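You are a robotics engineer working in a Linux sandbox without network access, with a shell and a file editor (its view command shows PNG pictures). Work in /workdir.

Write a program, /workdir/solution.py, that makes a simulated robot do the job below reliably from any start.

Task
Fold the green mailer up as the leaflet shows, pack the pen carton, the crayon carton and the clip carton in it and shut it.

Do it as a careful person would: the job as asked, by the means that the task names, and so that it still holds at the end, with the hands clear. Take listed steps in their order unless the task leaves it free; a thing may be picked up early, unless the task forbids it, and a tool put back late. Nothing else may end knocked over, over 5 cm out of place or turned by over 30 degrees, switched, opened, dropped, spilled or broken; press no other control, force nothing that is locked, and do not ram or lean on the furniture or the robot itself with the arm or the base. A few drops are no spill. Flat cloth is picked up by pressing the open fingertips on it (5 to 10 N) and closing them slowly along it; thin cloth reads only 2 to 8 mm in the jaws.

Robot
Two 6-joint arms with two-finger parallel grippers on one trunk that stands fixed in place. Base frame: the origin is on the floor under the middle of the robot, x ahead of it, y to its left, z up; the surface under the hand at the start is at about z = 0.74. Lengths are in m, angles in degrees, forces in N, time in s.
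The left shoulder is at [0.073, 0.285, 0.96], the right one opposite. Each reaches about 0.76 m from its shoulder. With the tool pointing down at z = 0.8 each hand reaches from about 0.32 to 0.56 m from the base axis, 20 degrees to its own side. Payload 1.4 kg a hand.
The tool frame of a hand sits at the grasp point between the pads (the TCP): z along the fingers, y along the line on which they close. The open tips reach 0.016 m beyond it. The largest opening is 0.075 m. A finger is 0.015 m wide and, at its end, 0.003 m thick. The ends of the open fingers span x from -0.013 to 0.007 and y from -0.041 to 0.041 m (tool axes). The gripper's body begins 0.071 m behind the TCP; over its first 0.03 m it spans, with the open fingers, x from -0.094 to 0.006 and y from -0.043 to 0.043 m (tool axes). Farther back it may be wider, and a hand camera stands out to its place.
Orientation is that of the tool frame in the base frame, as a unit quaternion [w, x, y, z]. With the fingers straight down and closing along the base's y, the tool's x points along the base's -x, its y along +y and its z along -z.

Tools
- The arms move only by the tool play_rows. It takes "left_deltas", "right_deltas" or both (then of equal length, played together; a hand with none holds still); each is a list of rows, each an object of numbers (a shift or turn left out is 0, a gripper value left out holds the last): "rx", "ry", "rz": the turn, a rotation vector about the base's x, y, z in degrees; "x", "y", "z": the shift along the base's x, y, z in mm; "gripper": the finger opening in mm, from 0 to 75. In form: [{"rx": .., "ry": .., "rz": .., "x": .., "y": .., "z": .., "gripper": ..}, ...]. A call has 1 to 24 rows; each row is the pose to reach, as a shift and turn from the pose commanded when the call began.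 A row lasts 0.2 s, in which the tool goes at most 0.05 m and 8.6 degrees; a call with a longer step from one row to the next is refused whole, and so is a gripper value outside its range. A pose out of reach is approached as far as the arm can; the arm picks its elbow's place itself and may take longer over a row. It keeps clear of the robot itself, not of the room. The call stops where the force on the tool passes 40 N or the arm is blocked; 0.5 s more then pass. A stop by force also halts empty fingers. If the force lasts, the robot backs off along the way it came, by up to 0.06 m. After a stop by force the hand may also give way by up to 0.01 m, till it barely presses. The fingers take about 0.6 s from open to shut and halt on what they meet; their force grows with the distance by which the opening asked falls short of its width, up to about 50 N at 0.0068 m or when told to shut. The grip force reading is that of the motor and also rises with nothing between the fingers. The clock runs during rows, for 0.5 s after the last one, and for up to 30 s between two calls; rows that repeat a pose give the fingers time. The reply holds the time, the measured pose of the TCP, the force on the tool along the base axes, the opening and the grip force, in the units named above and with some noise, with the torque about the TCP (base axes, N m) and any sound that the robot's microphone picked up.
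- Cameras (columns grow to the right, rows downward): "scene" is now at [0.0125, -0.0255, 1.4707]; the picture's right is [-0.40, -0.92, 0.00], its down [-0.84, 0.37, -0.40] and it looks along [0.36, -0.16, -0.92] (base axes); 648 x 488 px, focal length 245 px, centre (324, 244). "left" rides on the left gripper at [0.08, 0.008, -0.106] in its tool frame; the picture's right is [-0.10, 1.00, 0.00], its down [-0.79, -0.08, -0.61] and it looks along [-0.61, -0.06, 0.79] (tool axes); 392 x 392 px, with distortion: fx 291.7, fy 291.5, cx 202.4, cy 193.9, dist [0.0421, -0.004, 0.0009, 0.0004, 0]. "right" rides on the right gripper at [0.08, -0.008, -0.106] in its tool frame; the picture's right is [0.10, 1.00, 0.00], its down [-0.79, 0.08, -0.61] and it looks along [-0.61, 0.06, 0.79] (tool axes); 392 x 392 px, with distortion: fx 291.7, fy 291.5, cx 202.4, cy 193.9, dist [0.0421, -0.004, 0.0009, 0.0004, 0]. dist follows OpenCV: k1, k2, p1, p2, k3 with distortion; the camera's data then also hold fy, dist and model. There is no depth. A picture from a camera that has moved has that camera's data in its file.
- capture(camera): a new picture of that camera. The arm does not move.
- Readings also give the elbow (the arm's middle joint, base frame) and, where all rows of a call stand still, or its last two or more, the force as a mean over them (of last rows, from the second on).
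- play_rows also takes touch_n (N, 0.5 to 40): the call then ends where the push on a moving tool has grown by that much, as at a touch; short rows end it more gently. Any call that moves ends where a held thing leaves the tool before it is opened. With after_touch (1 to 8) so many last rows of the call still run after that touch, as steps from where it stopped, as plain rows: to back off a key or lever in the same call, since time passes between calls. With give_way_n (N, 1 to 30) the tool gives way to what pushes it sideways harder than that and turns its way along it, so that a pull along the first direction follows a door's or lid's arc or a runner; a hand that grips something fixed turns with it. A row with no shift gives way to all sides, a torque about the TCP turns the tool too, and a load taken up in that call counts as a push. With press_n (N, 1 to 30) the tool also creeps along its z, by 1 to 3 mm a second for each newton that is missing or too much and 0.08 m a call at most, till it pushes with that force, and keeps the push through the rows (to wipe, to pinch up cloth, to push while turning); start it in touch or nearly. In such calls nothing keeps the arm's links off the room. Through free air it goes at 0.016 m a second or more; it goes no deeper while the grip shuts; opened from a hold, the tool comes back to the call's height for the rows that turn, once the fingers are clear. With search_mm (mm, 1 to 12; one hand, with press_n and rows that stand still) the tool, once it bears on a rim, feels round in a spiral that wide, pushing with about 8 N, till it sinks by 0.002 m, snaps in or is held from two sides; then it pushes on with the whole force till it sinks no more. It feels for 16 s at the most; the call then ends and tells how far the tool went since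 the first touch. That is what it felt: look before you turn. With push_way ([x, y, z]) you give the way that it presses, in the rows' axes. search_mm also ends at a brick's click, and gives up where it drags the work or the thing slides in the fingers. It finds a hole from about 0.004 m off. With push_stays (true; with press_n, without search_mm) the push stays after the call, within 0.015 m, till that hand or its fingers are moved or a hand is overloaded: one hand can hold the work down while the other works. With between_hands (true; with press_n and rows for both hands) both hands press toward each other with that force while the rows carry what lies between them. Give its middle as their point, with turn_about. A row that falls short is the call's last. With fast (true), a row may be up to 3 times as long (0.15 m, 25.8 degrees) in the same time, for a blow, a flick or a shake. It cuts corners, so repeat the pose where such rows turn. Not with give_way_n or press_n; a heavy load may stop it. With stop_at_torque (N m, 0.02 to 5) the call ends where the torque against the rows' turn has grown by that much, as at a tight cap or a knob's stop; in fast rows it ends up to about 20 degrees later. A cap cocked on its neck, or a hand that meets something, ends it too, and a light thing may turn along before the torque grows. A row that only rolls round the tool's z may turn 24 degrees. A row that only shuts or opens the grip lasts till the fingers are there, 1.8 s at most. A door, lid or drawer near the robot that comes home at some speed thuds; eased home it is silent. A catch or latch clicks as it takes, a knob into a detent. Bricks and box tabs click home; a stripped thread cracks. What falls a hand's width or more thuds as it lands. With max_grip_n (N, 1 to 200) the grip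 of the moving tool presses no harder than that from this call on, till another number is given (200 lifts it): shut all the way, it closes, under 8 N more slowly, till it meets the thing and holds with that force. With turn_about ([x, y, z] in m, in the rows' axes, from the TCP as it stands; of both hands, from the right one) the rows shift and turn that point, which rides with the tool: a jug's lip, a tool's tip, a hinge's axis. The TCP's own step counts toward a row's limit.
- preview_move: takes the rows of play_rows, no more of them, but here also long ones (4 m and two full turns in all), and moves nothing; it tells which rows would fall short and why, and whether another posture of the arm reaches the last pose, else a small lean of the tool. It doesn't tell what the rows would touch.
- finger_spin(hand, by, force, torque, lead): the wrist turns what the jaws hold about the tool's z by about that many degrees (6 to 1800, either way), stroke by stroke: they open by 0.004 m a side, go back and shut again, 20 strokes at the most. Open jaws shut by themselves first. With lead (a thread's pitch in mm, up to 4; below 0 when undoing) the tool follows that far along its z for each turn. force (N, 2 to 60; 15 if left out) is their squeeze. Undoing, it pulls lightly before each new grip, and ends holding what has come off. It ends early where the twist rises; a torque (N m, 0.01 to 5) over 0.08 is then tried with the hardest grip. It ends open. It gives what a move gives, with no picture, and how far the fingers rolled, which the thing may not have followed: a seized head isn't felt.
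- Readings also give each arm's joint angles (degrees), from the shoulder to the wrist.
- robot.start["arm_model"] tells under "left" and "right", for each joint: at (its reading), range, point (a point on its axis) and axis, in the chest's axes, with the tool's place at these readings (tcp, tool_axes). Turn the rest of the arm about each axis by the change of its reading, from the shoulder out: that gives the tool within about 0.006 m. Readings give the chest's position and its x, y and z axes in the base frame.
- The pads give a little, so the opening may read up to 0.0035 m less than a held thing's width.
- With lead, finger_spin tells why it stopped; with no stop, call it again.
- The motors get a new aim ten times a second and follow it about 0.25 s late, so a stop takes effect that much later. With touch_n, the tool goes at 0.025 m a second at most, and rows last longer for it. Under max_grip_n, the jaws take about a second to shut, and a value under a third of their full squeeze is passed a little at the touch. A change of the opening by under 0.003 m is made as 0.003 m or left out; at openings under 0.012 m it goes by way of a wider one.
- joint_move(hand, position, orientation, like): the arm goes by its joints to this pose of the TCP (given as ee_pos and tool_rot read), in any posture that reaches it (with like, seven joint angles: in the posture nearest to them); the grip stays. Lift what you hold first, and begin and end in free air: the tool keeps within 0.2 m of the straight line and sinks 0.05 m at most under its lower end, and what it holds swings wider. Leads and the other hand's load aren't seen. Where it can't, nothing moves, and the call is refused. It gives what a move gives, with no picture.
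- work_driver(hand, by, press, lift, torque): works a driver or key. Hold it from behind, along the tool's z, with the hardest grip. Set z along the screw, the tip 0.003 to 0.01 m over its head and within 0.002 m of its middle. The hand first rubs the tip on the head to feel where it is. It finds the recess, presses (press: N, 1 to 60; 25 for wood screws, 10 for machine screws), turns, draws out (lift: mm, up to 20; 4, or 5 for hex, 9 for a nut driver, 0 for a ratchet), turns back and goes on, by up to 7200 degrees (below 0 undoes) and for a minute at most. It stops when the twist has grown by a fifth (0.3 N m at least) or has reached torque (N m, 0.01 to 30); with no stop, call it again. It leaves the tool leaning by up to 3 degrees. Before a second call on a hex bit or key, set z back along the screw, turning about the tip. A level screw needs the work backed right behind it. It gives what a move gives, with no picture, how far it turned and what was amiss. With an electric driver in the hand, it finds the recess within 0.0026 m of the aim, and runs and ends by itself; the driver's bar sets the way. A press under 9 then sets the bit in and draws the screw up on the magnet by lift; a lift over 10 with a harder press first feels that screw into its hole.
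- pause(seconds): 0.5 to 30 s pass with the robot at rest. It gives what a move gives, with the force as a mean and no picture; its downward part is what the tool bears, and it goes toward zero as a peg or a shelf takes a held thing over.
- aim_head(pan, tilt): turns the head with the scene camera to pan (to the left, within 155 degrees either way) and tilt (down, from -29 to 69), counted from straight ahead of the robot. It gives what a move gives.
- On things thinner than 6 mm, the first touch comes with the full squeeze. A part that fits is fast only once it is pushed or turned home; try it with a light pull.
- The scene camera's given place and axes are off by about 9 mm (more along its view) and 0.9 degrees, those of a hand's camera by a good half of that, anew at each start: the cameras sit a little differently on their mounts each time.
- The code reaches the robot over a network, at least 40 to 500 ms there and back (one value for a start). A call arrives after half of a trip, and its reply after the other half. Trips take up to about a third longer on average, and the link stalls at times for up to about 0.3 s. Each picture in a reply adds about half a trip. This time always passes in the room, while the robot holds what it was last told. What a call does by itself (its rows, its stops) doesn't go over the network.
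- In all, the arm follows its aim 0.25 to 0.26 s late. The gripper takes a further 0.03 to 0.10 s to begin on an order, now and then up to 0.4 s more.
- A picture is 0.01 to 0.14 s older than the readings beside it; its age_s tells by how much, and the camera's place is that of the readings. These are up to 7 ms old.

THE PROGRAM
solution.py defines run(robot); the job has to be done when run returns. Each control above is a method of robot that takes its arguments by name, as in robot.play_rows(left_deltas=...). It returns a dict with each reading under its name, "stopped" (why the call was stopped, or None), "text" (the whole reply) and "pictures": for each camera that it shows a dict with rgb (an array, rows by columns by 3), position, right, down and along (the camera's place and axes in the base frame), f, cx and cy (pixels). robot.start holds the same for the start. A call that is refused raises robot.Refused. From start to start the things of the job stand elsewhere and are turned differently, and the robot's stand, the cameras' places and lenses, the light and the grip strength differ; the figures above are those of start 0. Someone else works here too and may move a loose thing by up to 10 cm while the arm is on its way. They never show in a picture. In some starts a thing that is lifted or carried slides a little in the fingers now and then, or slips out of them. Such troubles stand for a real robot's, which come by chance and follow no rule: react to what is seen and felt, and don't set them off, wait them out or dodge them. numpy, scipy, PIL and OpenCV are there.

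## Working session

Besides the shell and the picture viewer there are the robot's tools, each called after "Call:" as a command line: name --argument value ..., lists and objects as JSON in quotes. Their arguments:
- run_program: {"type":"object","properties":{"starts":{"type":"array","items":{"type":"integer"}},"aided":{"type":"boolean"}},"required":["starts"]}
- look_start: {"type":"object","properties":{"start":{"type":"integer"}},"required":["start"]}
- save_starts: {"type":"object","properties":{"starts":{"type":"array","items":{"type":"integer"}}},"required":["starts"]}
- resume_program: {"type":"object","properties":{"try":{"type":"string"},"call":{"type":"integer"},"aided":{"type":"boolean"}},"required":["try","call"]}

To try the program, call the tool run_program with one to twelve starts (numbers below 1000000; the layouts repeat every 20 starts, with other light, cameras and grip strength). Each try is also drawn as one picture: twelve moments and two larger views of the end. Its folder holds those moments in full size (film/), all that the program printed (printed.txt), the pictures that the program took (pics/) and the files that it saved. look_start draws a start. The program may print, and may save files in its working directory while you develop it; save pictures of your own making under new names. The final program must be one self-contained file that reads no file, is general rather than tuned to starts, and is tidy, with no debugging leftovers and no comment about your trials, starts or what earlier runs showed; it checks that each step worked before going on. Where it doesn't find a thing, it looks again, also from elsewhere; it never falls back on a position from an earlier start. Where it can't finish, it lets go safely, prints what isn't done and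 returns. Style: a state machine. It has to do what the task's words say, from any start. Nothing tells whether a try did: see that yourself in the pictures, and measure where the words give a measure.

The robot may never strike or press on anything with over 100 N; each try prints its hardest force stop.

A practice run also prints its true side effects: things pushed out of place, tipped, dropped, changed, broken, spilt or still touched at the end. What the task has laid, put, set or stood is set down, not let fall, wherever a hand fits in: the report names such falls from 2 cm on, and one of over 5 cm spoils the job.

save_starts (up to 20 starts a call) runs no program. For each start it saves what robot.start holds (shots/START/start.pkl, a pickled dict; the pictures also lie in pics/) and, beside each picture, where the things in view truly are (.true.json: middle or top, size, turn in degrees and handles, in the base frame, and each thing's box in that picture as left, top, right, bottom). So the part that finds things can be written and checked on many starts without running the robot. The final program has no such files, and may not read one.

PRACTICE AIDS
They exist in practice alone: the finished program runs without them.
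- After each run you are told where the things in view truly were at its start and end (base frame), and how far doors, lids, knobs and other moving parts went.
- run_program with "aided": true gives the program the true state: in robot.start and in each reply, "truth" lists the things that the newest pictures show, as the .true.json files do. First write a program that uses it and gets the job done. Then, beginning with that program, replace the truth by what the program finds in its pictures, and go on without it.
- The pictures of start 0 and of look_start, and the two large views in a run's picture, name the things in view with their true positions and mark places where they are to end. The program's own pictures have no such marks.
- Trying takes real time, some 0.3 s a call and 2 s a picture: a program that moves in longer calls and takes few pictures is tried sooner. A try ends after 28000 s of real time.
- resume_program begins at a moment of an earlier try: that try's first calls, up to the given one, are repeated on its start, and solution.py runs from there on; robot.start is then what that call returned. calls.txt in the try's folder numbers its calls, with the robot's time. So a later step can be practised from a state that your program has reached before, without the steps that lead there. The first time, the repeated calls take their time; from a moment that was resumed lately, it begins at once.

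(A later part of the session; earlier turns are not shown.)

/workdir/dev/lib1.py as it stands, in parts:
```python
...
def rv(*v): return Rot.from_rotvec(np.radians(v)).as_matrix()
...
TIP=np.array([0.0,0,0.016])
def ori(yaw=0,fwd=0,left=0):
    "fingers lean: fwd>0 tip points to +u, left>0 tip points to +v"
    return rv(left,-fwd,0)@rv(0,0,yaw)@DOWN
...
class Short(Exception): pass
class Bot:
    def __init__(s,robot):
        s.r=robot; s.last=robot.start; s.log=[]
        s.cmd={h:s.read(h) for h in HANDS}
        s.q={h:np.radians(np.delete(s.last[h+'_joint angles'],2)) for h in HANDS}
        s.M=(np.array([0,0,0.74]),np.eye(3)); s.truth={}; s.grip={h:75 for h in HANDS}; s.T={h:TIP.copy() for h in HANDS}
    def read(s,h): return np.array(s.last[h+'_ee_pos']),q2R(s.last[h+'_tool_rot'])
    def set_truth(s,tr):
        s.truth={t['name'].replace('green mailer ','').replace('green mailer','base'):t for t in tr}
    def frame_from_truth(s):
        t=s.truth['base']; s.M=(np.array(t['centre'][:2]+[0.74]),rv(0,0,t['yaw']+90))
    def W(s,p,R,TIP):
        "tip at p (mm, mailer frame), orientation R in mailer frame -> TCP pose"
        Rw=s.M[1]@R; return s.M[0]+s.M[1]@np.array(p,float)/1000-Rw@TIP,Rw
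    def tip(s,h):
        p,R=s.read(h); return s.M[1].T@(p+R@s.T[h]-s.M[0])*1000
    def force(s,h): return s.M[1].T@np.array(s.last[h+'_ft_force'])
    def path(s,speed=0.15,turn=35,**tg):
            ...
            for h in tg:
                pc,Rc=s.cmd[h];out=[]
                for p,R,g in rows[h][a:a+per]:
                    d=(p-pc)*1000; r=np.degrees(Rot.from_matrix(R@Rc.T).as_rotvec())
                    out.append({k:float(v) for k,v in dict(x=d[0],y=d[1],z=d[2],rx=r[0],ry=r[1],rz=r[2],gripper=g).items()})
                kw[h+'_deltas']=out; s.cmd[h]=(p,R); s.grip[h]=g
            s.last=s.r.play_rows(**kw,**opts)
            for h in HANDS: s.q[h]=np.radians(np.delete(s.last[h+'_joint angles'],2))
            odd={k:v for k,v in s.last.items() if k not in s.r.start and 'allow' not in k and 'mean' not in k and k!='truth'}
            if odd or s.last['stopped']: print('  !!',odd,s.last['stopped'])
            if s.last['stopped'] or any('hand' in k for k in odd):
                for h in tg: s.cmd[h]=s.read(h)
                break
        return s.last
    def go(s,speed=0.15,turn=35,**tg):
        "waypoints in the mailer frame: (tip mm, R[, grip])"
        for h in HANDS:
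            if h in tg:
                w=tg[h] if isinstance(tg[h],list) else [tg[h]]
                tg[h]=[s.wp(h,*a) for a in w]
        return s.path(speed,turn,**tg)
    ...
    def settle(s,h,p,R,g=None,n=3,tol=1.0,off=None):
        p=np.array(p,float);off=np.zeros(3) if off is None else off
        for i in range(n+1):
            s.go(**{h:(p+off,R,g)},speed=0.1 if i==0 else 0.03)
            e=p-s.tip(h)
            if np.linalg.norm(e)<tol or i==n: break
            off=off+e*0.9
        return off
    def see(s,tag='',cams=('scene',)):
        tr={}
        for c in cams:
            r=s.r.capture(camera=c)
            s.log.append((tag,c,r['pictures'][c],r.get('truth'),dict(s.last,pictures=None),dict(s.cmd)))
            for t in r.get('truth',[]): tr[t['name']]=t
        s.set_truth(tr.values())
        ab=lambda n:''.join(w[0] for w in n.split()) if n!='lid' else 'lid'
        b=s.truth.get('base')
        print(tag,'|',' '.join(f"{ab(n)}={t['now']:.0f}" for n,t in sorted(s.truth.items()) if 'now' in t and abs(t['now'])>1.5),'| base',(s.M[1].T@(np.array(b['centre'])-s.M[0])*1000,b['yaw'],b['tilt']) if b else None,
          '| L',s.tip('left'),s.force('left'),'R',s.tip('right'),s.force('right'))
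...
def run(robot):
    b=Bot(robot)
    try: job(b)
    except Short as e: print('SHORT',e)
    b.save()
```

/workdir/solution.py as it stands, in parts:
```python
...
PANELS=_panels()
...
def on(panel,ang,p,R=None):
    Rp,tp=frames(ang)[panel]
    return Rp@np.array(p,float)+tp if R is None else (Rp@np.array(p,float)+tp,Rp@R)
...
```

Call:
run_program --starts '[8]' --aided true

```text
start 8: the program ran to its end; ended at 6 s after 19 calls; force stops 0; side effects: none; picture: runs/012_start8/film.png
truly, at the start (base frame, m): green mailer middle [0.373, -0.047, 0.741], turned -86.0 degrees; pen carton middle [0.566, 0.187, 0.748], turned -64.0 degrees; green mailer inside top [0.377, -0.047, 0.743], turned -86.0 degrees; crayon carton middle [0.404, 0.281, 0.748], turned -97.0 degrees; clip carton middle [0.422, -0.38, 0.749], turned -116.0 degrees; green mailer right front ear middle [0.291, -0.179, 0.741], turned to -0.0 degrees (shut 90.0, open 0.0); green mailer front wall middle [0.28, -0.054, 0.741], turned to 0.0 degrees (shut 90.0, open 0.0); green mailer right outer wall middle [0.383, -0.187, 0.741], turned to -0.0 degrees (shut 90.0, open 0.0); green mailer right wall top middle [0.386, -0.226, 0.741], turned to 0.0 degrees (shut 90.0, open 0.0); green mailer right inner wall middle [0.389, -0.265, 0.741], turned to 0.0 degrees (shut 90.0, open 0.0); green mailer right back ear middle [0.473, -0.165, 0.741], turned to 0.0 degrees (shut 90.0, open 0.0); green mailer back wall middle [0.466, -0.04, 0.741], turned to -0.0 degrees (shut 90.0, open 0.0); green mailer left front ear middle [0.272, 0.071, 0.741], turned to -0.0 degrees (shut 90.0, open 0.0); green mailer left outer wall middle [0.363, 0.093, 0.741], turned to -0.0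 degrees (shut 90.0, open 0.0); green mailer right lid wing middle [0.565, -0.152, 0.741], turned to 0.0 degrees (shut 90.0, open 0.0); green mailer left back ear middle [0.455, 0.085, 0.741], turned to 0.0 degrees (shut 90.0, open 0.0)
truly, at the end (base frame, m): green mailer middle [0.373, -0.047, 0.741], turned -86.0 degrees; pen carton middle [0.566, 0.187, 0.748], turned -64.0 degrees; green mailer inside top [0.377, -0.047, 0.743], turned -86.0 degrees; crayon carton middle [0.404, 0.281, 0.748], turned -97.0 degrees; clip carton middle [0.422, -0.38, 0.749], turned -116.0 degrees; green mailer right inner wall middle [0.389, -0.265, 0.741], turned to 0.0 degrees (shut 90.0, open 0.0); green mailer right front ear middle [0.291, -0.179, 0.741], turned to -0.0 degrees (shut 90.0, open 0.0); green mailer right wall top middle [0.386, -0.226, 0.741], turned to 0.0 degrees (shut 90.0, open 0.0); green mailer left inner wall middle [0.357, 0.172, 0.741], turned to 0.0 degrees (shut 90.0, open 0.0); green mailer right outer wall middle [0.383, -0.187, 0.741], turned to -0.0 degrees (shut 90.0, open 0.0); green mailer left wall top middle [0.36, 0.132, 0.741], turned to 0.0 degrees (shut 90.0, open 0.0); green mailer left front ear middle [0.272, 0.071, 0.741], turned to -0.0 degrees (shut 90.0, open 0.0); green mailer left outer wall middle [0.363, 0.093, 0.741], turned to -0.0 degrees (shut 90.0, open 0.0); green mailer front wall middle [0.28, -0.054, 0.741], turned to 0.0 degrees (shut 90.0, open 0.0); green mailer right back ear middle [0.473, -0.165, 0.741], turned to 0.0 degrees (shut 90.0, open 0.0); green mailer left back ear middle [0.455, 0.085, 0.741], turned to 0.0 degrees (shut 90.0, open 0.0)
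truly, parts that move: green mailer right front ear turns from 90 (shut) to 0 (open) degrees: -0 at the start, -0 to -0 on the way, -0 at the end; green mailer front wall turns from 90 (shut) to 0 (open) degrees: 0 at the start, 0 to 0 on the way, 0 at the end; green mailer right outer wall turns from 90 (shut) to 0 (open) degrees: -0 at the start, -0 to -0 on the way, -0 at the end; green mailer right wall top turns from 90 (shut) to 0 (open) degrees: 0 at the start, 0 to 0 on the way, 0 at the end; green mailer right inner wall turns from 90 (shut) to 0 (open) degrees: 0 at the start, 0 to 0 on the way, 0 at the end; green mailer right back ear turns from 90 (shut) to 0 (open) degrees: 0 at the start, 0 to 0 on the way, 0 at the end; green mailer back wall turns from 90 (shut) to 0 (open) degrees: -0 at the start, -0 to -0 on the way, -0 at the end; green mailer left front ear turns from 90 (shut) to 0 (open) degrees: -0 at the start, -0 to -0 on the way, -0 at the end
ees; no clear posture reaches the last pose from here)
(90, 10, 0) -50 right hand would fall short: row 19, 20, 21, 22, 23, 24 (row 19: the arm would meet the robot's body; short by 0.012 m and 0.0 degrees; no clear posture reaches the last pose from here)
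(90, 40, 0) -150 right hand would fall short: row 13, 14, 15, 16, 17, 18, 19, 20, 21, 22, 23, 24 (row 13: the arm would meet the robot's body; short by 0.004 m and 0.0 degrees; no clear posture reaches the last pose from here)
(90, 40, 0) -50 right hand would fall short: row 13, 14, 15, 16, 17, 18, 19, 20, 21, 22, 23, 24 (row 13: the arm would meet the robot's body; short by 0.004 m and 0.0 degrees; no clear posture reaches the last pose from here)
(90, 40, 30) -150 right hand would fall short: row 13, 14, 15, 16, 17, 18, 19, 20, 21, 22, 23, 24 (row 13: the arm would meet the robot's body; short by 0.007 m and 0.0 degrees; no clear posture reaches the last pose from here)
(90, 40, 30) -50 right hand would fall short: row 13, 14, 15, 16, 17, 18, 19, 20, 21, 22, 23, 24 (row 13: the arm would meet the robot's body; short by 0.007 m and 0.0 degrees; no clear posture reaches the last pose from here)
(90, 25, 30) -150 right hand would fall short: row 16, 17, 18, 19, 20, 21, 22, 23, 24 (row 16: the arm would meet the robot's body; short by 0.006 m and 0.0 degrees; no clear posture reaches the last pose from here)
(90, 25, 30) -50 right hand would fall short: row 16, 17, 18, 19, 20, 21, 22, 23, 24 (row 16: the arm would meet the robot's body; short by 0.006 m and 0.0 degrees; no clear posture reaches the last pose from here)
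(-90, 0, 45) -150 right hand would fall short: row 20, 21, 22, 23, 24 (row 20: the arm would meet the robot's body; short by 0.007 m and 0.0 degrees; no clear posture reaches the last pose from here)
(-90, 0, 45) -50 right hand would fall short: row 14, 15, 16, 17, 18, 19, 20, 21, 22, 23, 24 (row 14: joint 6 at its end (1 is at the shoulder); short by 0.012 m and 0.0 degrees; no clear posture reaches the last pose from here)
(0, 45, 0) -150 right hand would fall short: row 10, 11, 12, 13, 14, 15, 16, 17, 18, 19, 20, 21, 22, 23, 24 (row 10: the arm would meet the robot's body; short by 0.012 m and 0.0 degrees; no clear posture reaches the last pose from here)
(0, 45, 0) -50 right hand would fall short: row 10, 11, 12, 13, 14, 15, 16, 17, 18, 19, 20, 21, 22, 23, 24 (row 10: the arm would meet the robot's body; short by 0.012 m and 0.0 degrees; no clear posture reaches the last pose from here)
```

```bash
cd /workdir; cat > dev/e4.py <<'E'
def job(b):
    import re
    b.M=(np.array([0,0,0.74]),np.eye(3))
    b.go(left=((250,330,250),ori(0,0,0)),right=((250,-330,250),ori(0,0,0)))
    def prev(h,pts):
        pc,Rc=b.cmd[h];out=[]
        for p,R in pts:
            p,R=b.W(p,R,TIP);d=(p-pc)*1000; r=np.degrees(Rot.from_matrix(R@Rc.T).as_rotvec())
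            out.append({k:float(v) for k,v in dict(x=d[0],y=d[1],z=d[2],rx=r[0],ry=r[1],rz=r[2]).items()})
        return b.r.preview_move(**{h+'_deltas':out})
    res=[]
    for o in[(0,0,0),(0,10,0),(0,25,0),(0,25,20),(0,45,0),(90,0,0),(90,10,0),(90,25,0),(90,40,0),(90,60,0),(90,40,30),(90,0,45),(-90,0,45),(0,0,45),(45,0,0),(45,30,0)]:
      line=[]
      for y,z in((-100,5),(-100,50),(-100,100),(-100,160),(-300,5)):
        R=ori(*o);xs=list(range(420,120,-15))
        t=prev('right',[((420,y,120),R)]+[((x,y,z),R) for x in xs])['text']
        m=re.search(r"\(row (\d+): ([^;]*); short by ([\d.]+)",t)
        if m:
            k=int(m.group(1));x=xs[k-2]+float(m.group(3))*1000
            line.append(f"{x:.0f}{'' if 'body' in m.group(2) else '*'}")
            if 'body' in m.group(2): res.append((o,x,y,z))
        else: line.append('ok')
      print(o,*line)
    pickle.dump(res,open('keep.pkl','wb'))
E
cat dev/kin.py dev/model.py dev/lib1.py dev/e4.py > solution.py
```

```text
(no output)
```

Call:
run_program --starts '[8]' --aided true

```text
start 8: the program ran to its end; ended at 16 s after 81 calls; force stops 0; side effects: none; picture: runs/013_start8/film.png
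truly, at the start (base frame, m): green mailer middle [0.373, -0.047, 0.741], turned -86.0 degrees; pen carton middle [0.566, 0.187, 0.748], turned -64.0 degrees; green mailer inside top [0.377, -0.047, 0.743], turned -86.0 degrees; crayon carton middle [0.404, 0.281, 0.748], turned -97.0 degrees; clip carton middle [0.422, -0.38, 0.749], turned -116.0 degrees; green mailer right front ear middle [0.291, -0.179, 0.741], turned to -0.0 degrees (shut 90.0, open 0.0); green mailer front wall middle [0.28, -0.054, 0.741], turned to 0.0 degrees (shut 90.0, open 0.0); green mailer right outer wall middle [0.383, -0.187, 0.741], turned to -0.0 degrees (shut 90.0, open 0.0); green mailer right wall top middle [0.386, -0.226, 0.741], turned to 0.0 degrees (shut 90.0, open 0.0); green mailer right inner wall middle [0.389, -0.265, 0.741], turned to 0.0 degrees (shut 90.0, open 0.0); green mailer right back ear middle [0.473, -0.165, 0.741], turned to 0.0 degrees (shut 90.0, open 0.0); green mailer back wall middle [0.466, -0.04, 0.741], turned to -0.0 degrees (shut 90.0, open 0.0); green mailer left front ear middle [0.272, 0.071, 0.741], turned to -0.0 degrees (shut 90.0, open 0.0); green mailer left outer wall middle [0.363, 0.093, 0.741], turned to -0.0 degrees (shut 90.0, open 0.0); green mailer right lid wing middle [0.565, -0.152, 0.741], turned to 0.0 degrees (shut 90.0, open 0.0); green mailer left back ear middle [0.455, 0.085, 0.741], turned to 0.0 degrees (shut 90.0, open 0.0)
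truly, at the end (base frame, m): green mailer middle [0.373, -0.047, 0.741], turned -86.0 degrees; pen carton middle [0.566, 0.187, 0.748], turned -64.0 degrees; green mailer inside top [0.377, -0.047, 0.743], turned -86.0 degrees; crayon carton middle [0.404, 0.281, 0.748], turned -97.0 degrees; clip carton middle [0.422, -0.38, 0.749], turned -116.0 degrees; green mailer right inner wall middle [0.389, -0.265, 0.741], turned to 0.0 degrees (shut 90.0, open 0.0); green mailer right front ear middle [0.291, -0.179, 0.741], turned to -0.0 degrees (shut 90.0, open 0.0); green mailer right wall top middle [0.386, -0.226, 0.741], turned to 0.0 degrees (shut 90.0, open 0.0); green mailer left inner wall middle [0.357, 0.172, 0.741], turned to 0.0 degrees (shut 90.0, open 0.0); green mailer right outer wall middle [0.383, -0.187, 0.741], turned to -0.0 degrees (shut 90.0, open 0.0); green mailer left wall top middle [0.36, 0.132, 0.741], turned to 0.0 degrees (shut 90.0, open 0.0); green mailer left front ear middle [0.272, 0.071, 0.741], turned to -0.0 degrees (shut 90.0, open 0.0); green mailer left outer wall middle [0.363, 0.093, 0.741], turned to -0.0 degrees (shut 90.0, open 0.0); green mailer front wall middle [0.28, -0.054, 0.741], turned to 0.0 degrees (shut 90.0, open 0.0); green mailer right back ear middle [0.473, -0.165, 0.741], turned to 0.0 degrees (shut 90.0, open 0.0); green mailer left back ear middle [0.455, 0.085, 0.741], turned to 0.0 degrees (shut 90.0, open 0.0)
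truly, parts that move: green mailer right front ear turns from 90 (shut) to 0 (open) degrees: -0 at the start, -0 to -0 on the way, -0 at the end; green mailer front wall turns from 90 (shut) to 0 (open) degrees: 0 at the start, 0 to 0 on the way, 0 at the end; green mailer right outer wall turns from 90 (shut) to 0 (open) degrees: -0 at the start, -0 to -0 on the way, -0 at the end; green mailer right wall top turns from 90 (shut) to 0 (open) degrees: 0 at the start, 0 to 0 on the way, 0 at the end; green mailer right inner wall turns from 90 (shut) to 0 (open) degrees: 0 at the start, 0 to 0 on the way, 0 at the end; green mailer right back ear turns from 90 (shut) to 0 (open) degrees: 0 at the start, 0 to 0 on the way, 0 at the end; green mailer back wall turns from 90 (shut) to 0 (open) degrees: -0 at the start, -0 to -0 on the way, -0 at the end; green mailer left front ear turns from 90 (shut) to 0 (open) degrees: -0 at the start, -0 to -0 on the way, -0 at the end
(0, 0, 0) 172 170 171 ok 207
(0, 10, 0) 281 182 174 ok 282
(0, 25, 0) 317 203 180 ok 316
(0, 25, 20) 316 303 185 ok 315
(0, 45, 0) 333 335 191 ok 332
(90, 0, 0) 228 226 208 ok 229
(90, 10, 0) 242 240 213 ok 242
(90, 25, 0) 256 257 229 ok 259*
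(90, 40, 0) 295 267 261 141 318*
(90, 60, 0) 384 337 275 184 440*
(90, 40, 30) 298 280 263 171 315*
(90, 0, 45) 228 228 211 ok 309*
(-90, 0, 45) 228 228 228 164* 228
(0, 0, 45) 266 196 171 ok 266
(45, 0, 0) 214 212 200 ok 214
(45, 30, 0) 297 244 220 ok 297
```

```bash
cd /workdir
python3 - <<'E'
s=open('dev/lib1.py').read()
s=s.replace('''class Bot:
    def __init__(s,robot):
        s.r=robot;''','''class Count:
    def __init__(s,r): s.r=r;s.n=0;s.start=r.start;s.Refused=r.Refused
    def __getattr__(s,k):
        def f(**kw):
            s.n+=1;return getattr(s.r,k)(**kw)
        return f
AB=lambda n:''.join(w[0] for w in n.split()) if n!='lid' else 'lid'
class Bot:
    def ckpt(s,name):
        s.states[name]=dict(n=s.r.n,cmd=s.cmd.copy(),M=s.M,grip=s.grip.copy(),T=s.T.copy(),ang=dict(s.ang),truth=dict(s.truth))
        pickle.dump(s.states,open('states.pkl','wb'))
    def restore(s,st):
        s.r.n=st.pop('n');s.__dict__.update(st)
    def __init__(s,robot):
        s.states={};s.ang={}
        s.r=Count(robot);''')
s=s.replace('''        t=s.truth['base']; s.M=(np.array(t['centre'][:2]+[0.74]),rv(0,0,t['yaw']+90))''','''        A=[];B=[]
        if 'base' in s.truth: A.append((0,0));B.append(s.truth['base']['centre'][:2])
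        for n in('front wall','back wall','left outer wall','right outer wall'):
            if n in s.truth: A.append(PANELS[n][1]);B.append(s.truth[n]['pivot'][:2])
        if len(A)<2: return print('no frame')
        A=np.array(A)@[1,1j]/1000;B=np.array(B)@[1,1j];r=((B-B.mean())*np.conj(A-A.mean())).sum();r/=abs(r);c=B.mean()-r*A.mean()
        s.M=(np.array([c.real,c.imag,0.74]),rv(0,0,np.degrees(np.angle(r))))''')
s=s.replace('''        ab=lambda n:''.join(w[0] for w in n.split()) if n!='lid' else 'lid'
''','''        ab=AB
        s.ang.update({('tuck' if 'tuck' in n else n):t['now'] for n,t in s.truth.items() if 'now' in t})
''')
s=s.replace('''    try: job(b)
''','''    if STATE: b.restore(pickle.loads(STATE))
    else: b.set_truth(robot.start['truth']); b.frame_from_truth()
    try: job(b)
''')
open('dev/lib2.py','w').write(s)
E
cat > dev/mk.py <<'E'
import sys,glob,pickle
a=sys.argv[1:]
src=''.join(open(f'dev/{n}.py').read() for n in('kin','model','lib2','stages',a[0]))
st=None
if len(a)>1:
    run=glob.glob(f'runs/{a[1]}_*')[0];d=pickle.load(open(run+'/states.pkl','rb'))[a[2]];st=pickle.dumps(d);print('resume',run.split('/')[1],d['n'])
open('solution.py','w').write(src+f'\nSTATE={st!r}\n')
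E
cat > dev/stages.py <<'E'
UP=np.array([0,0,1.])
def V(*a): return np.array(a,float)
def pad(side,g): return V(0,side*g/2000,.016)
def hold(b,h,p,R,F=22):
    b.T[h]=TIP.copy();p=V(*p,3)
    b.go(**{h:[(p+V(0,0,110),R,0),(p+V(0,0,10),R,0)]})
    b.go(**{h:(p+V(0,0,2),R,0,(0,0,-F))},speed=0.04)
def park(b,z=220):
    kw={}
    for h,s in(('left',1),('right',-1)):
        b.T[h]=TIP.copy();p=b.tip(h);R=b.M[1].T@b.read(h)[1]
        kw[h]=[(V(p[0],p[1],max(p[2],120)),R),((-60,s*270,z),ori(-s*45,0,-s*15))]
    b.go(**kw,speed=0.2,turn=40)
def peel(b,h,edge,inward,length,R,g,side,top=45,N=5.5,see=True):
    edge=V(*edge,0);d=V(*inward,0)
    b.T[h]=pad(side,g)
    b.go(**{h:(edge-15*d+45*UP,R,g)})
    b.settle(h,edge-8*d+9*UP,R,n=1)
    b.go(**{h:[(edge-7*d+2*UP,R,g,-3*UP),(edge-7*d+2*UP,R,g,-3*UP),(edge-d+2*UP,R,g,N*d-3*UP),(edge-d+2*UP,R,g,N*d-3*UP)]},speed=0.03)
    if see: b.see('engaged',(h,'scene'))
    for lo in range(0,top,15):
        w=[]
        for t in np.radians(np.arange(lo+5,lo+16,5)):
            rad=-d*np.cos(t)+UP*np.sin(t);tan=d*np.sin(t)+UP*np.cos(t)
            w.append((edge+length*d+(length-2)*rad+2*UP,R,g,-(N-.5)*rad+2.5*tan))
        b.go(**{h:w},speed=0.025)
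        if see: b.see(f'peeled {lo+15}',(h,))
E
cat > dev/e5.py <<'E'
def job(b):
    b.go(left=((-35,60,150),ori(-45,10,-10),0),right=((120,-175,120),ori(0,25,10),60))
    hold(b,'left',(-35,30),ori(-80,20,-20))
    b.ckpt('held')
    peel(b,'right',(194,-154),(0,1),62,ori(0,20,10),60,-1,N=4.5)
    b.ckpt('peeled')
    b.go(right=[((192,-165,40),ori(0,20,10),60)],speed=0.06)
    b.see('let go',('right',))
    R=ori(0,0,45)
    b.T['right']=pad(-1,40)
    b.go(right=[((192,-180,20),R,40),((192,-170,7),R,40)])
    b.go(right=[((192,-140,7),R,40),((192,-122,12),R,40)],speed=0.04)
    b.see('under',('scene','right'))
    b.T['right']=TIP.copy()
    Rl=ori(0,0,90);pl=(192,-92-28,1.5)
    A={'right lid wing':45}
    b.go(right=on('right lid wing',A,pl,Rl)+(12,),speed=0.03)
    b.go(right=on('right lid wing',A,pl,Rl)+(0,),speed=0.03)
    b.see('gripped',('scene','right'));print(b.last['right_gripper_width'])
    b.ckpt('gripped')
    for seg in ([(t,t) for t in range(0,46,5)],[(t,45) for t in range(50,91,5)],[(t,45) for t in range(95,131,5)],[(t,45) for t in range(135,161,5)]):
        b.go(right=[on('right lid wing',dict(A,**{'back wall':bw,'lid':ph-bw}),pl,Rl) for bw,ph in seg],speed=0.04)
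        b.see(f'carry {seg[-1]}',('scene',))
    b.go(right=[on('right lid wing',dict(A,**{'back wall':bw,'lid':45-bw}),pl,Rl) for bw in range(155,84,-5)],speed=0.05)
    p,R=on('right lid wing',dict(A,**{'back wall':85,'lid':-40}),pl,Rl)
    b.go(right=[(p,R,40),(p,R,40),(p,R,40),(p-R[:,2]*60,R,40)],speed=0.05)
    b.see('free',('scene','right'))
    b.ckpt('back')
E
python3 dev/mk.py e5
```

```text
(no output)
```

Call:
run_program --starts '[8]' --aided true

```text
start 8: the program ran to its end; ended at 27 s after 17 calls; force stops 0; side effects: pen mailer is still touched; picture: runs/014_start8/film.png
truly, at the start (base frame, m): green mailer middle [0.373, -0.047, 0.741], turned -86.0 degrees; pen carton middle [0.566, 0.187, 0.748], turned -64.0 degrees; green mailer inside top [0.377, -0.047, 0.743], turned -86.0 degrees; crayon carton middle [0.404, 0.281, 0.748], turned -97.0 degrees; clip carton middle [0.422, -0.38, 0.749], turned -116.0 degrees; green mailer right front ear middle [0.291, -0.179, 0.741], turned to -0.0 degrees (shut 90.0, open 0.0); green mailer front wall middle [0.28, -0.054, 0.741], turned to 0.0 degrees (shut 90.0, open 0.0); green mailer right outer wall middle [0.383, -0.187, 0.741], turned to -0.0 degrees (shut 90.0, open 0.0); green mailer right wall top middle [0.386, -0.226, 0.741], turned to 0.0 degrees (shut 90.0, open 0.0); green mailer right inner wall middle [0.389, -0.265, 0.741], turned to 0.0 degrees (shut 90.0, open 0.0); green mailer right back ear middle [0.473, -0.165, 0.741], turned to 0.0 degrees (shut 90.0, open 0.0); green mailer back wall middle [0.466, -0.04, 0.741], turned to -0.0 degrees (shut 90.0, open 0.0); green mailer left front ear middle [0.272, 0.071, 0.741], turned to -0.0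 degrees (shut 90.0, open 0.0); green mailer left outer wall middle [0.363, 0.093, 0.741], turned to -0.0 degrees (shut 90.0, open 0.0); green mailer right lid wing middle [0.565, -0.152, 0.741], turned to 0.0 degrees (shut 90.0, open 0.0); green mailer left back ear middle [0.455, 0.085, 0.741], turned to 0.0 degrees (shut 90.0, open 0.0)
truly, at the end (base frame, m): green mailer middle [0.376, -0.044, 0.741], turned -83.0 degrees; pen carton middle [0.566, 0.187, 0.748], turned -64.0 degrees; crayon carton middle [0.404, 0.281, 0.748], turned -97.0 degrees; clip carton middle [0.422, -0.38, 0.749], turned -116.0 degrees; green mailer right lid wing middle [0.573, -0.141, 0.742], turned to -0.0 degrees (shut 90.0, open 0.0); green mailer front wall middle [0.284, -0.055, 0.742], turned to 0.0 degrees (shut 90.0, open 0.0); green mailer left outer wall middle [0.36, 0.095, 0.741], turned to 0.0 degrees (shut 90.0, open 0.0); green mailer right back ear middle [0.482, -0.158, 0.742], turned to -0.0 degrees (shut 90.0, open 0.0); green mailer left front ear middle [0.271, 0.07, 0.742], turned to 0.0 degrees (shut 90.0, open 0.0); green mailer left wall top middle [0.355, 0.135, 0.742], turned to -0.0 degrees (shut 90.0, open 0.0); green mailer back wall middle [0.469, -0.033, 0.742], turned to -0.0 degrees (shut 90.0, open 0.0); green mailer left back ear middle [0.453, 0.091, 0.742], turned to 0.0 degrees (shut 90.0, open 0.0); green mailer lid middle [0.559, -0.023, 0.742], turned to 0.0 degrees (shut 90.0, open 0.0); green mailer left inner wall middle [0.351, 0.174, 0.742], turned to -0.0 degrees (shut 90.0, open 0.0); green mailer right outer wall middle [0.392, -0.183, 0.742], turned to 0.1 degrees (shut 90.0, open 0.0); green mailer tuck flap middle [0.647, -0.012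, 0.742], turned to -0.0 degrees (shut 90.0, open 0.0)
truly, parts that move: green mailer right front ear turns from 90 (shut) to 0 (open) degrees: -0 at the start, -0 to -0 on the way, -0 at the end; green mailer front wall turns from 90 (shut) to 0 (open) degrees: 0 at the start, 0 to 0 on the way, 0 at the end; green mailer right outer wall turns from 90 (shut) to 0 (open) degrees: -0 at the start, -0 to 0.1 on the way, 0.1 at the end; green mailer right wall top turns from 90 (shut) to 0 (open) degrees: 0 at the start, 0 to 0 on the way, -0 at the end; green mailer right inner wall turns from 90 (shut) to 0 (open) degrees: 0 at the start, 0 to 0 on the way, 0 at the end; green mailer right back ear turns from 90 (shut) to 0 (open) degrees: 0 at the start, 0 to 0 on the way, -0 at the end; green mailer back wall turns from 90 (shut) to 0 (open) degrees: -0 at the start, -0 to 0.4 on the way, -0 at the end; green mailer left front ear turns from 90 (shut) to 0 (open) degrees: -0 at the start, -0 to -0 on the way, 0 at the end
engaged |  | base (array([ 0.2, -0. ,  1. ]), -86.0, 0) | L [-44.   34.9   3.7] [-1.  -1.4 24.4] R [ 187.9 -150.8    0.8] [-3.7 -3.5  3.2]
peeled 15 | rlw=8 | base (array([3.4, 2.8, 1. ]), -84.0, 0) | L [-43.3  36.2   3.4] [-1.7 -1.1 24.4] R [ 195.1 -142.9   12.9] [ 0.2 -3.4 -1. ]
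peeled 30 |  | base (array([3.4, 2.8, 1. ]), -83.0, 0) | L [-43.   36.4   3.5] [-1.  -1.2 23.6] R [ 190.8 -113.3   25.3] [-1.5 -0.7 -1. ]
peeled 45 |  | base (array([3.4, 2.8, 1. ]), -83.0, 0) | L [-43.   36.4   3.5] [-1.1 -2.2 23.9] R [ 186.5 -105.3   33.1] [-1.8 -0.9 -1.7]
let go |  | base (array([3.4, 2.8, 1. ]), -83.0, 0) | L [-43.   36.4   3.5] [-1.5 -1.4 23.9] R [ 189.3 -162.6   32.7] [ 3.3  0.7 -0.6]
SHORT right row 3/7 ik [ 1.3 84.7 13.8 75.1 56.3 -0.7] e=0.0023
```

```bash
cd /workdir; python3 dev/show.py - : 360
```

```text
runs/014_start8 6
```

View /workdir/v/a.png

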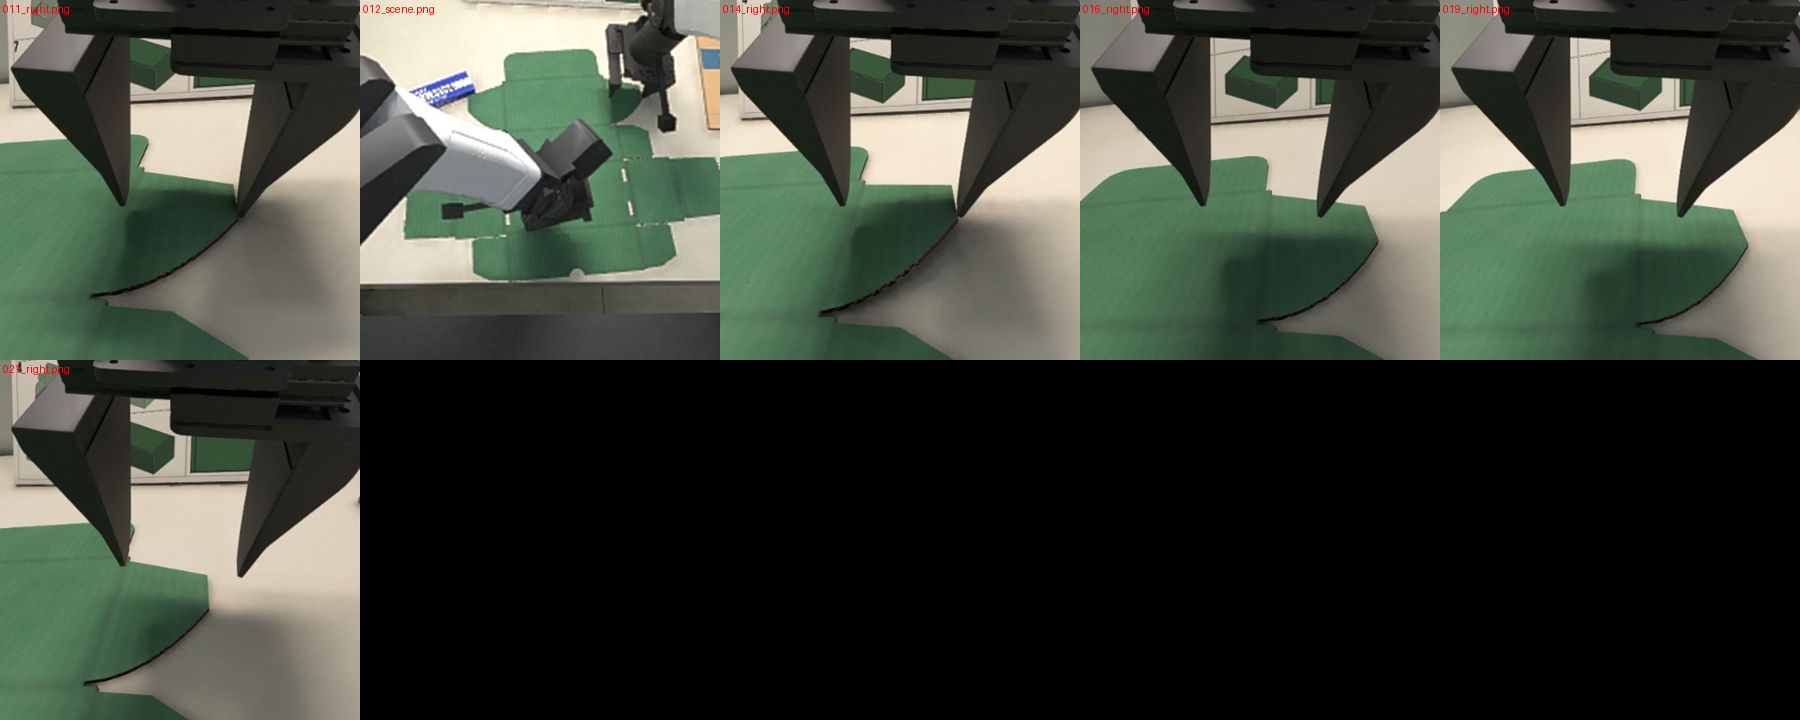

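```bash
cd /workdir; cat > dev/e6.py <<'E'
def tpeel(b,h,name,edge,inward,length,R,side,N,speed,top=40,g=60):
    edge=V(*edge,0);d=V(*inward,0)
    b.T[h]=pad(side,g)
    b.go(**{h:(edge-15*d+70*UP,R,g)})
    b.settle(h,edge-8*d+9*UP,R,n=1)
    w=[(edge-7*d+2*UP,R,g,-3*UP)]*2+[(edge-d+2*UP,R,g,N*d-3*UP)]*3
    b.go(**{h:w},speed=0.05);w=[];t0=b.tip(h)
    for t in np.radians(np.arange(10,top+1,10)):
        rad=-d*np.cos(t)+UP*np.sin(t);tan=d*np.sin(t)+UP*np.cos(t)
        w.append((edge+length*d+(length-2)*rad+2*UP,R,g,-N*rad+2*tan))
    b.go(**{h:w},speed=speed)
    t1=b.tip(h);f=b.force(h)
    a=lambda:[t['now'] for t in b.r.capture(camera=h)['truth'] if name in t['name']]
    a1=a()
    b.go(**{h:[(edge-20*d+40*UP,R,g),(edge-20*d+70*UP,R,g)]},speed=0.08)
    print(name,N,speed,'held',a1,'set',a(),t0-edge,t1-edge,f)
def job(b):
    b.go(left=((-35,60,150),ori(-45,10,-10),0),right=((120,-175,120),ori(0,25,10),60))
    hold(b,'left',(185,10),ori(-80,30,-20),30)
    tpeel(b,'right','right lid wing',(194,-154),(0,1),62,ori(0,20,10),-1,8,0.08)
    b.go(left=((185,10,110),ori(-80,30,-20)))
    hold(b,'left',(88,30),ori(-80,10,-20),30)
    tpeel(b,'right','right back ear',(88,-150.5),(0,1),50,ori(0,0,10),-1,8,0.08)
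    b.go(left=((88,30,110),ori(-80,10,-20)))
    hold(b,'left',(-88,30),ori(-70,0,-20),30)
    tpeel(b,'right','right front ear',(-88,-150.5),(0,1),50,ori(0,0,5),-1,8,0.03)
    b.go(left=((-88,30,110),ori(-70,0,-20)))
    hold(b,'left',(0,0),ori(-70,0,-20),30)
    tpeel(b,'right','right',(0,-252.5),(0,1),149,ori(0,0,10),-1,5,0.08,top=30)
    b.go(left=((0,0,110),ori(-70,0,-20)))
    hold(b,'left',(35,10),ori(-70,0,-20),30)
    tpeel(b,'right','front wall',(-129.3,-30),(1,0),73,ori(90,8,15),1,10,0.08,top=50,g=40)
    b.see('end',('scene',))
E
python3 dev/mk.py e6; python3 - <<'E'
exec(open('/workdir/dev/kin.py').read()+open('/workdir/dev/lib2.py').read())
print(ori(90,0,0))
E
```

```text
[[-0. -1.  0.]
 [-1.  0.  0.]
 [ 0.  0. -1.]]
```

Call:
run_program --starts '[8]' --aided true

```text
start 8: the program ran to its end; ended at 115 s after 56 calls; force stops 0; side effects: pen mailer is still touched; picture: runs/015_start8/film.png
truly, at the start (base frame, m): green mailer middle [0.373, -0.047, 0.741], turned -86.0 degrees; pen carton middle [0.566, 0.187, 0.748], turned -64.0 degrees; green mailer inside top [0.377, -0.047, 0.743], turned -86.0 degrees; crayon carton middle [0.404, 0.281, 0.748], turned -97.0 degrees; clip carton middle [0.422, -0.38, 0.749], turned -116.0 degrees; green mailer right front ear middle [0.291, -0.179, 0.741], turned to -0.0 degrees (shut 90.0, open 0.0); green mailer front wall middle [0.28, -0.054, 0.741], turned to 0.0 degrees (shut 90.0, open 0.0); green mailer right outer wall middle [0.383, -0.187, 0.741], turned to -0.0 degrees (shut 90.0, open 0.0); green mailer right wall top middle [0.386, -0.226, 0.741], turned to 0.0 degrees (shut 90.0, open 0.0); green mailer right inner wall middle [0.389, -0.265, 0.741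], turned to 0.0 degrees (shut 90.0, open 0.0); green mailer right back ear middle [0.473, -0.165, 0.741], turned to 0.0 degrees (shut 90.0, open 0.0); green mailer back wall middle [0.466, -0.04, 0.741], turned to -0.0 degrees (shut 90.0, open 0.0); green mailer left front ear middle [0.272, 0.071, 0.741], turned to -0.0 degrees (shut 90.0, open 0.0); green mailer left outer wall middle [0.363, 0.093, 0.741], turned to -0.0 degrees (shut 90.0, open 0.0); green mailer right lid wing middle [0.565, -0.152, 0.741], turned to 0.0 degrees (shut 90.0, open 0.0); green mailer left back ear middle [0.455, 0.085, 0.741], turned to 0.0 degrees (shut 90.0, open 0.0)
truly, at the end (base frame, m): green mailer middle [0.363, -0.002, 0.742], turned -88.0 degrees; green mailer inside top [0.367, -0.002, 0.743], turned -88.0 degrees; crayon carton middle [0.408, 0.302, 0.748], turned -100.0 degrees; clip carton middle [0.422, -0.38, 0.749], turned -116.0 degrees; green mailer back wall middle [0.456, 0.002, 0.742], turned to 0.4 degrees (shut 90.0, open 0.0); green mailer right front ear middle [0.276, -0.13, 0.742], turned to 0.6 degrees (shut 90.0, open 0.0); green mailer front wall middle [0.27, -0.005, 0.742], turned to -0.9 degrees (shut 90.0, open 0.0); green mailer right back ear middle [0.459, -0.123, 0.742], turned to 0.0 degrees (shut 90.0, open 0.0); green mailer lid middle [0.547, 0.005, 0.742], turned to -0.1 degrees (shut 90.0, open 0.0); green mailer right outer wall middle [0.368, -0.142, 0.742], turned to 0.1 degrees (shut 90.0, open 0.0); green mailer left back ear middle [0.449, 0.127, 0.742], turned to 0.1 degrees (shut 90.0, open 0.0); green mailer left outer wall middle [0.357, 0.138, 0.742], turned to 0.1 degrees (shut 90.0, open 0.0); green mailer right lid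 wing middle [0.551, -0.114, 0.743], turned to 3.7 degrees (shut 90.0, open 0.0); green mailer left lid wing middle [0.542, 0.124, 0.742], turned to 0.4 degrees (shut 90.0, open 0.0); green mailer right inner wall middle [0.371, -0.221, 0.742], turned to 0.0 degrees (shut 90.0, open 0.0); green mailer left wall top middle [0.356, 0.178, 0.742], turned to 0.0 degrees (shut 90.0, open 0.0)
truly, parts that move: green mailer right front ear turns from 90 (shut) to 0 (open) degrees: -0 at the start, -0 to 0.6 on the way, 0.6 at the end; green mailer front wall turns from 90 (shut) to 0 (open) degrees: 0 at the start, -5.1 to 0.1 on the way, -0.9 at the end; green mailer right outer wall turns from 90 (shut) to 0 (open) degrees: -0 at the start, -0 to 0.1 on the way, 0.1 at the end; green mailer right wall top turns from 90 (shut) to 0 (open) degrees: 0 at the start, 0 to 0 on the way, -0 at the end; green mailer right inner wall turns from 90 (shut) to 0 (open) degrees: 0 at the start, 0 to 0 on the way, 0 at the end; green mailer right back ear turns from 90 (shut) to 0 (open) degrees: 0 at the start, 0 to 9.5 on the way, 0 at the end; green mailer back wall turns from 90 (shut) to 0 (open) degrees: -0 at the start, -0.1 to 1.8 on the way, 0.4 at the end; green mailer left front ear turns from 90 (shut) to 0 (open) degrees: -0 at the start, -0 to -0 on the way, 0 at the end
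s so far': 1} None
right lid wing 8 0.08 held [19.4] set [3.7] [-12.5  26.1   1.8] [-15.4  36.8  23.7] [-0.7 -5.1 -2.4]
  !! {'stops so far': 1} None
  !! {'stops so far': 1} None
  !! {'stops so far': 2, 'stopped in row 23 (left hand)': 'the arm was blocked (hand on something outside); the commanded pose is now the measured one'} stopped in row 23 (left hand): the arm was blocked (hand on something outside); the commanded pose is now the measured one
  !! {'stops so far': 2} None
  !! {'stops so far': 2} None
  !! {'stops so far': 2} None
  !! {'stops so far': 2} None
  !! {'stops so far': 2} None
  !! {'stops so far': 2} None
right back ear 8 0.08 held [9.5] set [0.0] [-5.2 33.5  0.8] [-6.3 35.5 10.7] [-0.5 -3.8 -1.5]
  !! {'stops so far': 2} None
  !! {'stops so far': 2} None
  !! {'stops so far': 2} None
  !! {'stops so far': 2} None
  !! {'stops so far': 2} None
  !! {'stops so far': 2} None
  !! {'stops so far': 2} None
  !! {'stops so far': 2} None
  !! {'stops so far': 2} None
right front ear 8 0.03 held [0.0] set [0.0] [-4.5 18.  -0. ] [ 1.1 47.8 21.2] [ 1.4  1.  -1.2]
  !! {'stops so far': 2} None
  !! {'stops so far': 2} None
  !! {'stops so far': 3, 'stopped in row 19 (left hand)': 'the arm was blocked (hand on something outside); the commanded pose is now the measured one'} stopped in row 19 (left hand): the arm was blocked (hand on something outside); the commanded pose is now the measured one
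  !! {'stops so far': 3} None
  !! {'stops so far': 3} None
  !! {'stops so far': 3} None
  !! {'stops so far': 3} None
  !! {'stops so far': 3} None
  !! {'stops so far': 3} None
right 5 0.08 held [0.0, -0.0, 0.0, 0.0, 0.0, 3.7] set [0.0, 0.0, 0.0, -0.0, 0.0, 3.7] [-4.4 -6.  -1.2] [-16.1  45.   58.6] [ 0.1 -0.8 -1.8]
  !! {'stops so far': 3} None
  !! {'stops so far': 3} None
  !! {'stops so far': 4, 'stopped in row 20 (left hand)': 'the arm was blocked (hand on something outside); the commanded pose is now the measured one'} stopped in row 20 (left hand): the arm was blocked (hand on something outside); the commanded pose is now the measured one
  !! {'stops so far': 4} None
  !! {'stops so far': 4} None
  !! {'stops so far': 4} None
  !! {'stops so far': 4} None
  !! {'stops so far': 4} None
  !! {'stops so far': 4} None
front wall 10 0.08 held [-0.9] set [-0.9] [-15.7   2.7   2.1] [59.   6.4 41.8] [-0.8 -0.  -0.9]
end | rlw=4 | base (array([-6.5, 45.6,  2. ]), -88.0, 0) | L [37.6 12.2  7.7] [-1.1  1.4  3.7] R [-163.9  -32.7   49.2] [ 0.5 -0.2 -2.3]
```

```bash
cd /workdir; head -3 runs/015_start8/printed.txt | cut -c1-250; cat runs/015_start8/calls.txt | head -14 | tr '\n' ';'
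sed -i "s/and k!='truth'}/and k not in('truth','stops so far')}/; s/print('  !!',odd,s.last\['stopped'\])/print('  !!',s.last['stopped'] or odd)/" dev/lib2.py
cat > dev/e7.py <<'E'
def job(b):
    b.go(left=((-35,60,150),ori(-45,10,-10),0),right=((120,-175,120),ori(0,25,10),60))
    for F in(10,20,30):
        R=ori(-80,0,-20);p=V(0,30,3)
        b.go(left=[(p+V(0,0,50),R,0),(p+V(0,0,6),R,0)])
        t0=b.tip('left');time0=b.last['time']
        b.last=b.r.play_rows(left_deltas=[{}]*8,press_n=F,push_way=[0,0,-1],push_stays=True)
        print(F,t0,b.tip('left'),b.force('left'),b.last['time']-time0,{k:v for k,v in b.last.items() if k not in b.r.start and 'allow' not in k})
        b.go(right=((120,-175,120+F),ori(0,25,10),60))
        print(b.tip('left'),b.force('left'))
        b.last=b.r.play_rows(left_deltas=[{'z':10*i} for i in range(1,5)])
        print('up40',b.tip('left'),b.force('left'));b.cmd['left']=b.read('left')
E
python3 dev/mk.py e7
```

```text
  !! {'stops so far': 1, 'stopped in row 17 (left hand)': 'the arm was blocked (hand on something outside); the commanded pose is now the measured one'} stopped in row 17 (left hand): the arm was blocked (hand on something outside); the commanded pos
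  !! {'stops so far': 1} None
  !! {'stops so far': 1} None
1 4.2 s play_rows;2 7.7 s play_rows;3 12.3 s play_rows;4 14.2 s play_rows;5 16.1 s play_rows;6 17.2 s play_rows;7 20.1 s play_rows;8 21.8 s play_rows;9 21.9 s capture;10 24.3 s play_rows;11 24.4 s capture;12 26.2 s play_rows;13 28.9 s play_rows;14 34.0 s play_rows;
```

Call:
run_program --starts '[8]' --aided true

```text
start 8: the program ran to its end; ended at 24 s after 13 calls; force stops 0; side effects: pen mailer is still touched; picture: runs/016_start8/film.png
truly, at the start (base frame, m): green mailer middle [0.373, -0.047, 0.741], turned -86.0 degrees; pen carton middle [0.566, 0.187, 0.748], turned -64.0 degrees; green mailer inside top [0.377, -0.047, 0.743], turned -86.0 degrees; crayon carton middle [0.404, 0.281, 0.748], turned -97.0 degrees; clip carton middle [0.422, -0.38, 0.749], turned -116.0 degrees; green mailer right front ear middle [0.291, -0.179, 0.741], turned to -0.0 degrees (shut 90.0, open 0.0); green mailer front wall middle [0.28, -0.054, 0.741], turned to 0.0 degrees (shut 90.0, open 0.0); green mailer right outer wall middle [0.383, -0.187, 0.741], turned to -0.0 degrees (shut 90.0, open 0.0); green mailer right wall top middle [0.386, -0.226, 0.741], turned to 0.0 degrees (shut 90.0, open 0.0); green mailer right inner wall middle [0.389, -0.265, 0.741], turned to 0.0 degrees (shut 90.0, open 0.0); green mailer right back ear middle [0.473, -0.165, 0.741], turned to 0.0 degrees (shut 90.0, open 0.0); green mailer back wall middle [0.466, -0.04, 0.741], turned to -0.0 degrees (shut 90.0, open 0.0); green mailer left front ear middle [0.272, 0.071, 0.741], turned to -0.0 degrees (shut 90.0, open 0.0); green mailer left outer wall middle [0.363, 0.093, 0.741], turned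 to -0.0 degrees (shut 90.0, open 0.0); green mailer right lid wing middle [0.565, -0.152, 0.741], turned to 0.0 degrees (shut 90.0, open 0.0); green mailer left back ear middle [0.455, 0.085, 0.741], turned to 0.0 degrees (shut 90.0, open 0.0)
truly, at the end (base frame, m): green mailer middle [0.373, -0.047, 0.741], turned -86.0 degrees; green mailer inside top [0.377, -0.047, 0.743], turned -86.0 degrees; crayon carton middle [0.404, 0.281, 0.748], turned -97.0 degrees; clip carton middle [0.422, -0.38, 0.749], turned -116.0 degrees; green mailer left outer wall middle [0.362, 0.093, 0.742], turned to 0.0 degrees (shut 90.0, open 0.0); green mailer back wall middle [0.466, -0.04, 0.741], turned to 0.0 degrees (shut 90.0, open 0.0); green mailer left back ear middle [0.455, 0.085, 0.742], turned to 0.0 degrees (shut 90.0, open 0.0); green mailer front wall middle [0.28, -0.054, 0.742], turned to 0.0 degrees (shut 90.0, open 0.0); green mailer left front ear middle [0.272, 0.071, 0.742], turned to 0.0 degrees (shut 90.0, open 0.0); green mailer left wall top middle [0.36, 0.133, 0.742], turned to -0.0 degrees (shut 90.0, open 0.0); green mailer right back ear middle [0.473, -0.165, 0.742], turned to 0.0 degrees (shut 90.0, open 0.0); green mailer left inner wall middle [0.357, 0.172, 0.742], turned to -0.0 degrees (shut 90.0, open 0.0); green mailer right lid wing middle [0.565, -0.152, 0.742], turned to -0.0 degrees (shut 90.0, open 0.0); green mailer lid middle [0.557, -0.033, 0.742], turned to -0.0 degrees (shut 90.0, open 0.0); green mailer left lid wing middle [0.547, 0.085, 0.742], turned to 0.0 degrees (shut 90.0, open 0.0); green mailer right wall top middle [0.386, -0.226, 0.742], turned to -0.0 degrees (shut 90.0, open 0.0)
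truly, parts that move: green mailer right front ear turns from 90 (shut) to 0 (open) degrees: -0 at the start, -0 to -0 on the way, -0 at the end; green mailer front wall turns from 90 (shut) to 0 (open) degrees: 0 at the start, 0 to 0 on the way, 0 at the end; green mailer right outer wall turns from 90 (shut) to 0 (open) degrees: -0 at the start, -0 to -0 on the way, 0 at the end; green mailer right wall top turns from 90 (shut) to 0 (open) degrees: 0 at the start, 0 to 0 on the way, -0 at the end; green mailer right inner wall turns from 90 (shut) to 0 (open) degrees: 0 at the start, 0 to 0 on the way, 0 at the end; green mailer right back ear turns from 90 (shut) to 0 (open) degrees: 0 at the start, 0 to 0 on the way, 0 at the end; green mailer back wall turns from 90 (shut) to 0 (open) degrees: -0 at the start, -0 to -0 on the way, 0 at the end; green mailer left front ear turns from 90 (shut) to 0 (open) degrees: -0 at the start, -0 to -0 on the way, 0 at the end
10 [ 0.8 28.5 15.8] [-0.1 29.4  7.8] [-2.8  1.8  9.5] 2.3000000000000007 {'left_mean force': [-1.37, 1.32, 6.27], 'left_still pressing with': 10, 'right_mean force': [-2.28, 0.12, 0.18]}
  !! {'left_still pressing with': 10}
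[-0.1 29.4  7.7] [-1.7  1.8  9.7]
up40 [-5.9 36.4 13.3] [ 0.9 -0.8 -2. ]
20 [ 7.4 21.5 26.5] [ 7.7 20.9  7. ] [-2.5  3.7 14.3] 2.3000000000000007 {'left_mean force': [-1.23, 1.49, 7.59], 'left_still pressing with': 20, 'right_mean force': [-1.71, 0.14, -0.63]}
  !! {'left_still pressing with': 20}
[ 7.4 21.3  6.5] [-3.3  4.4 16.2]
up40 [ 7.4 21.  10.5] [-2.3 -0.   3.5]
30 [-0.5 28.8 14.5] [-1.5 30.5  4.6] [-3.1  5.1 21. ] 2.3000000000000007 {'left_mean force': [-2.85, 3.07, 12.67], 'left_still pressing with': 30, 'right_mean force': [-0.52, 0.22, -0.83]}
  !! {'left_still pressing with': 30}
[-1.6 30.3  3.8] [-5.5  6.5 25.3]
up40 [-2.2 29.6  7.9] [1.1 0.1 8.5]
```

```bash
cd /workdir; sed -i 's/,30)$/,22)/' dev/e6.py; grep -n "hold(" dev/e6.py; python3 dev/mk.py e6
```

```text
19:    hold(b,'left',(185,10),ori(-80,30,-20),22)
22:    hold(b,'left',(88,30),ori(-80,10,-20),22)
25:    hold(b,'left',(-88,30),ori(-70,0,-20),22)
28:    hold(b,'left',(0,0),ori(-70,0,-20),22)
31:    hold(b,'left',(35,10),ori(-70,0,-20),22)
```

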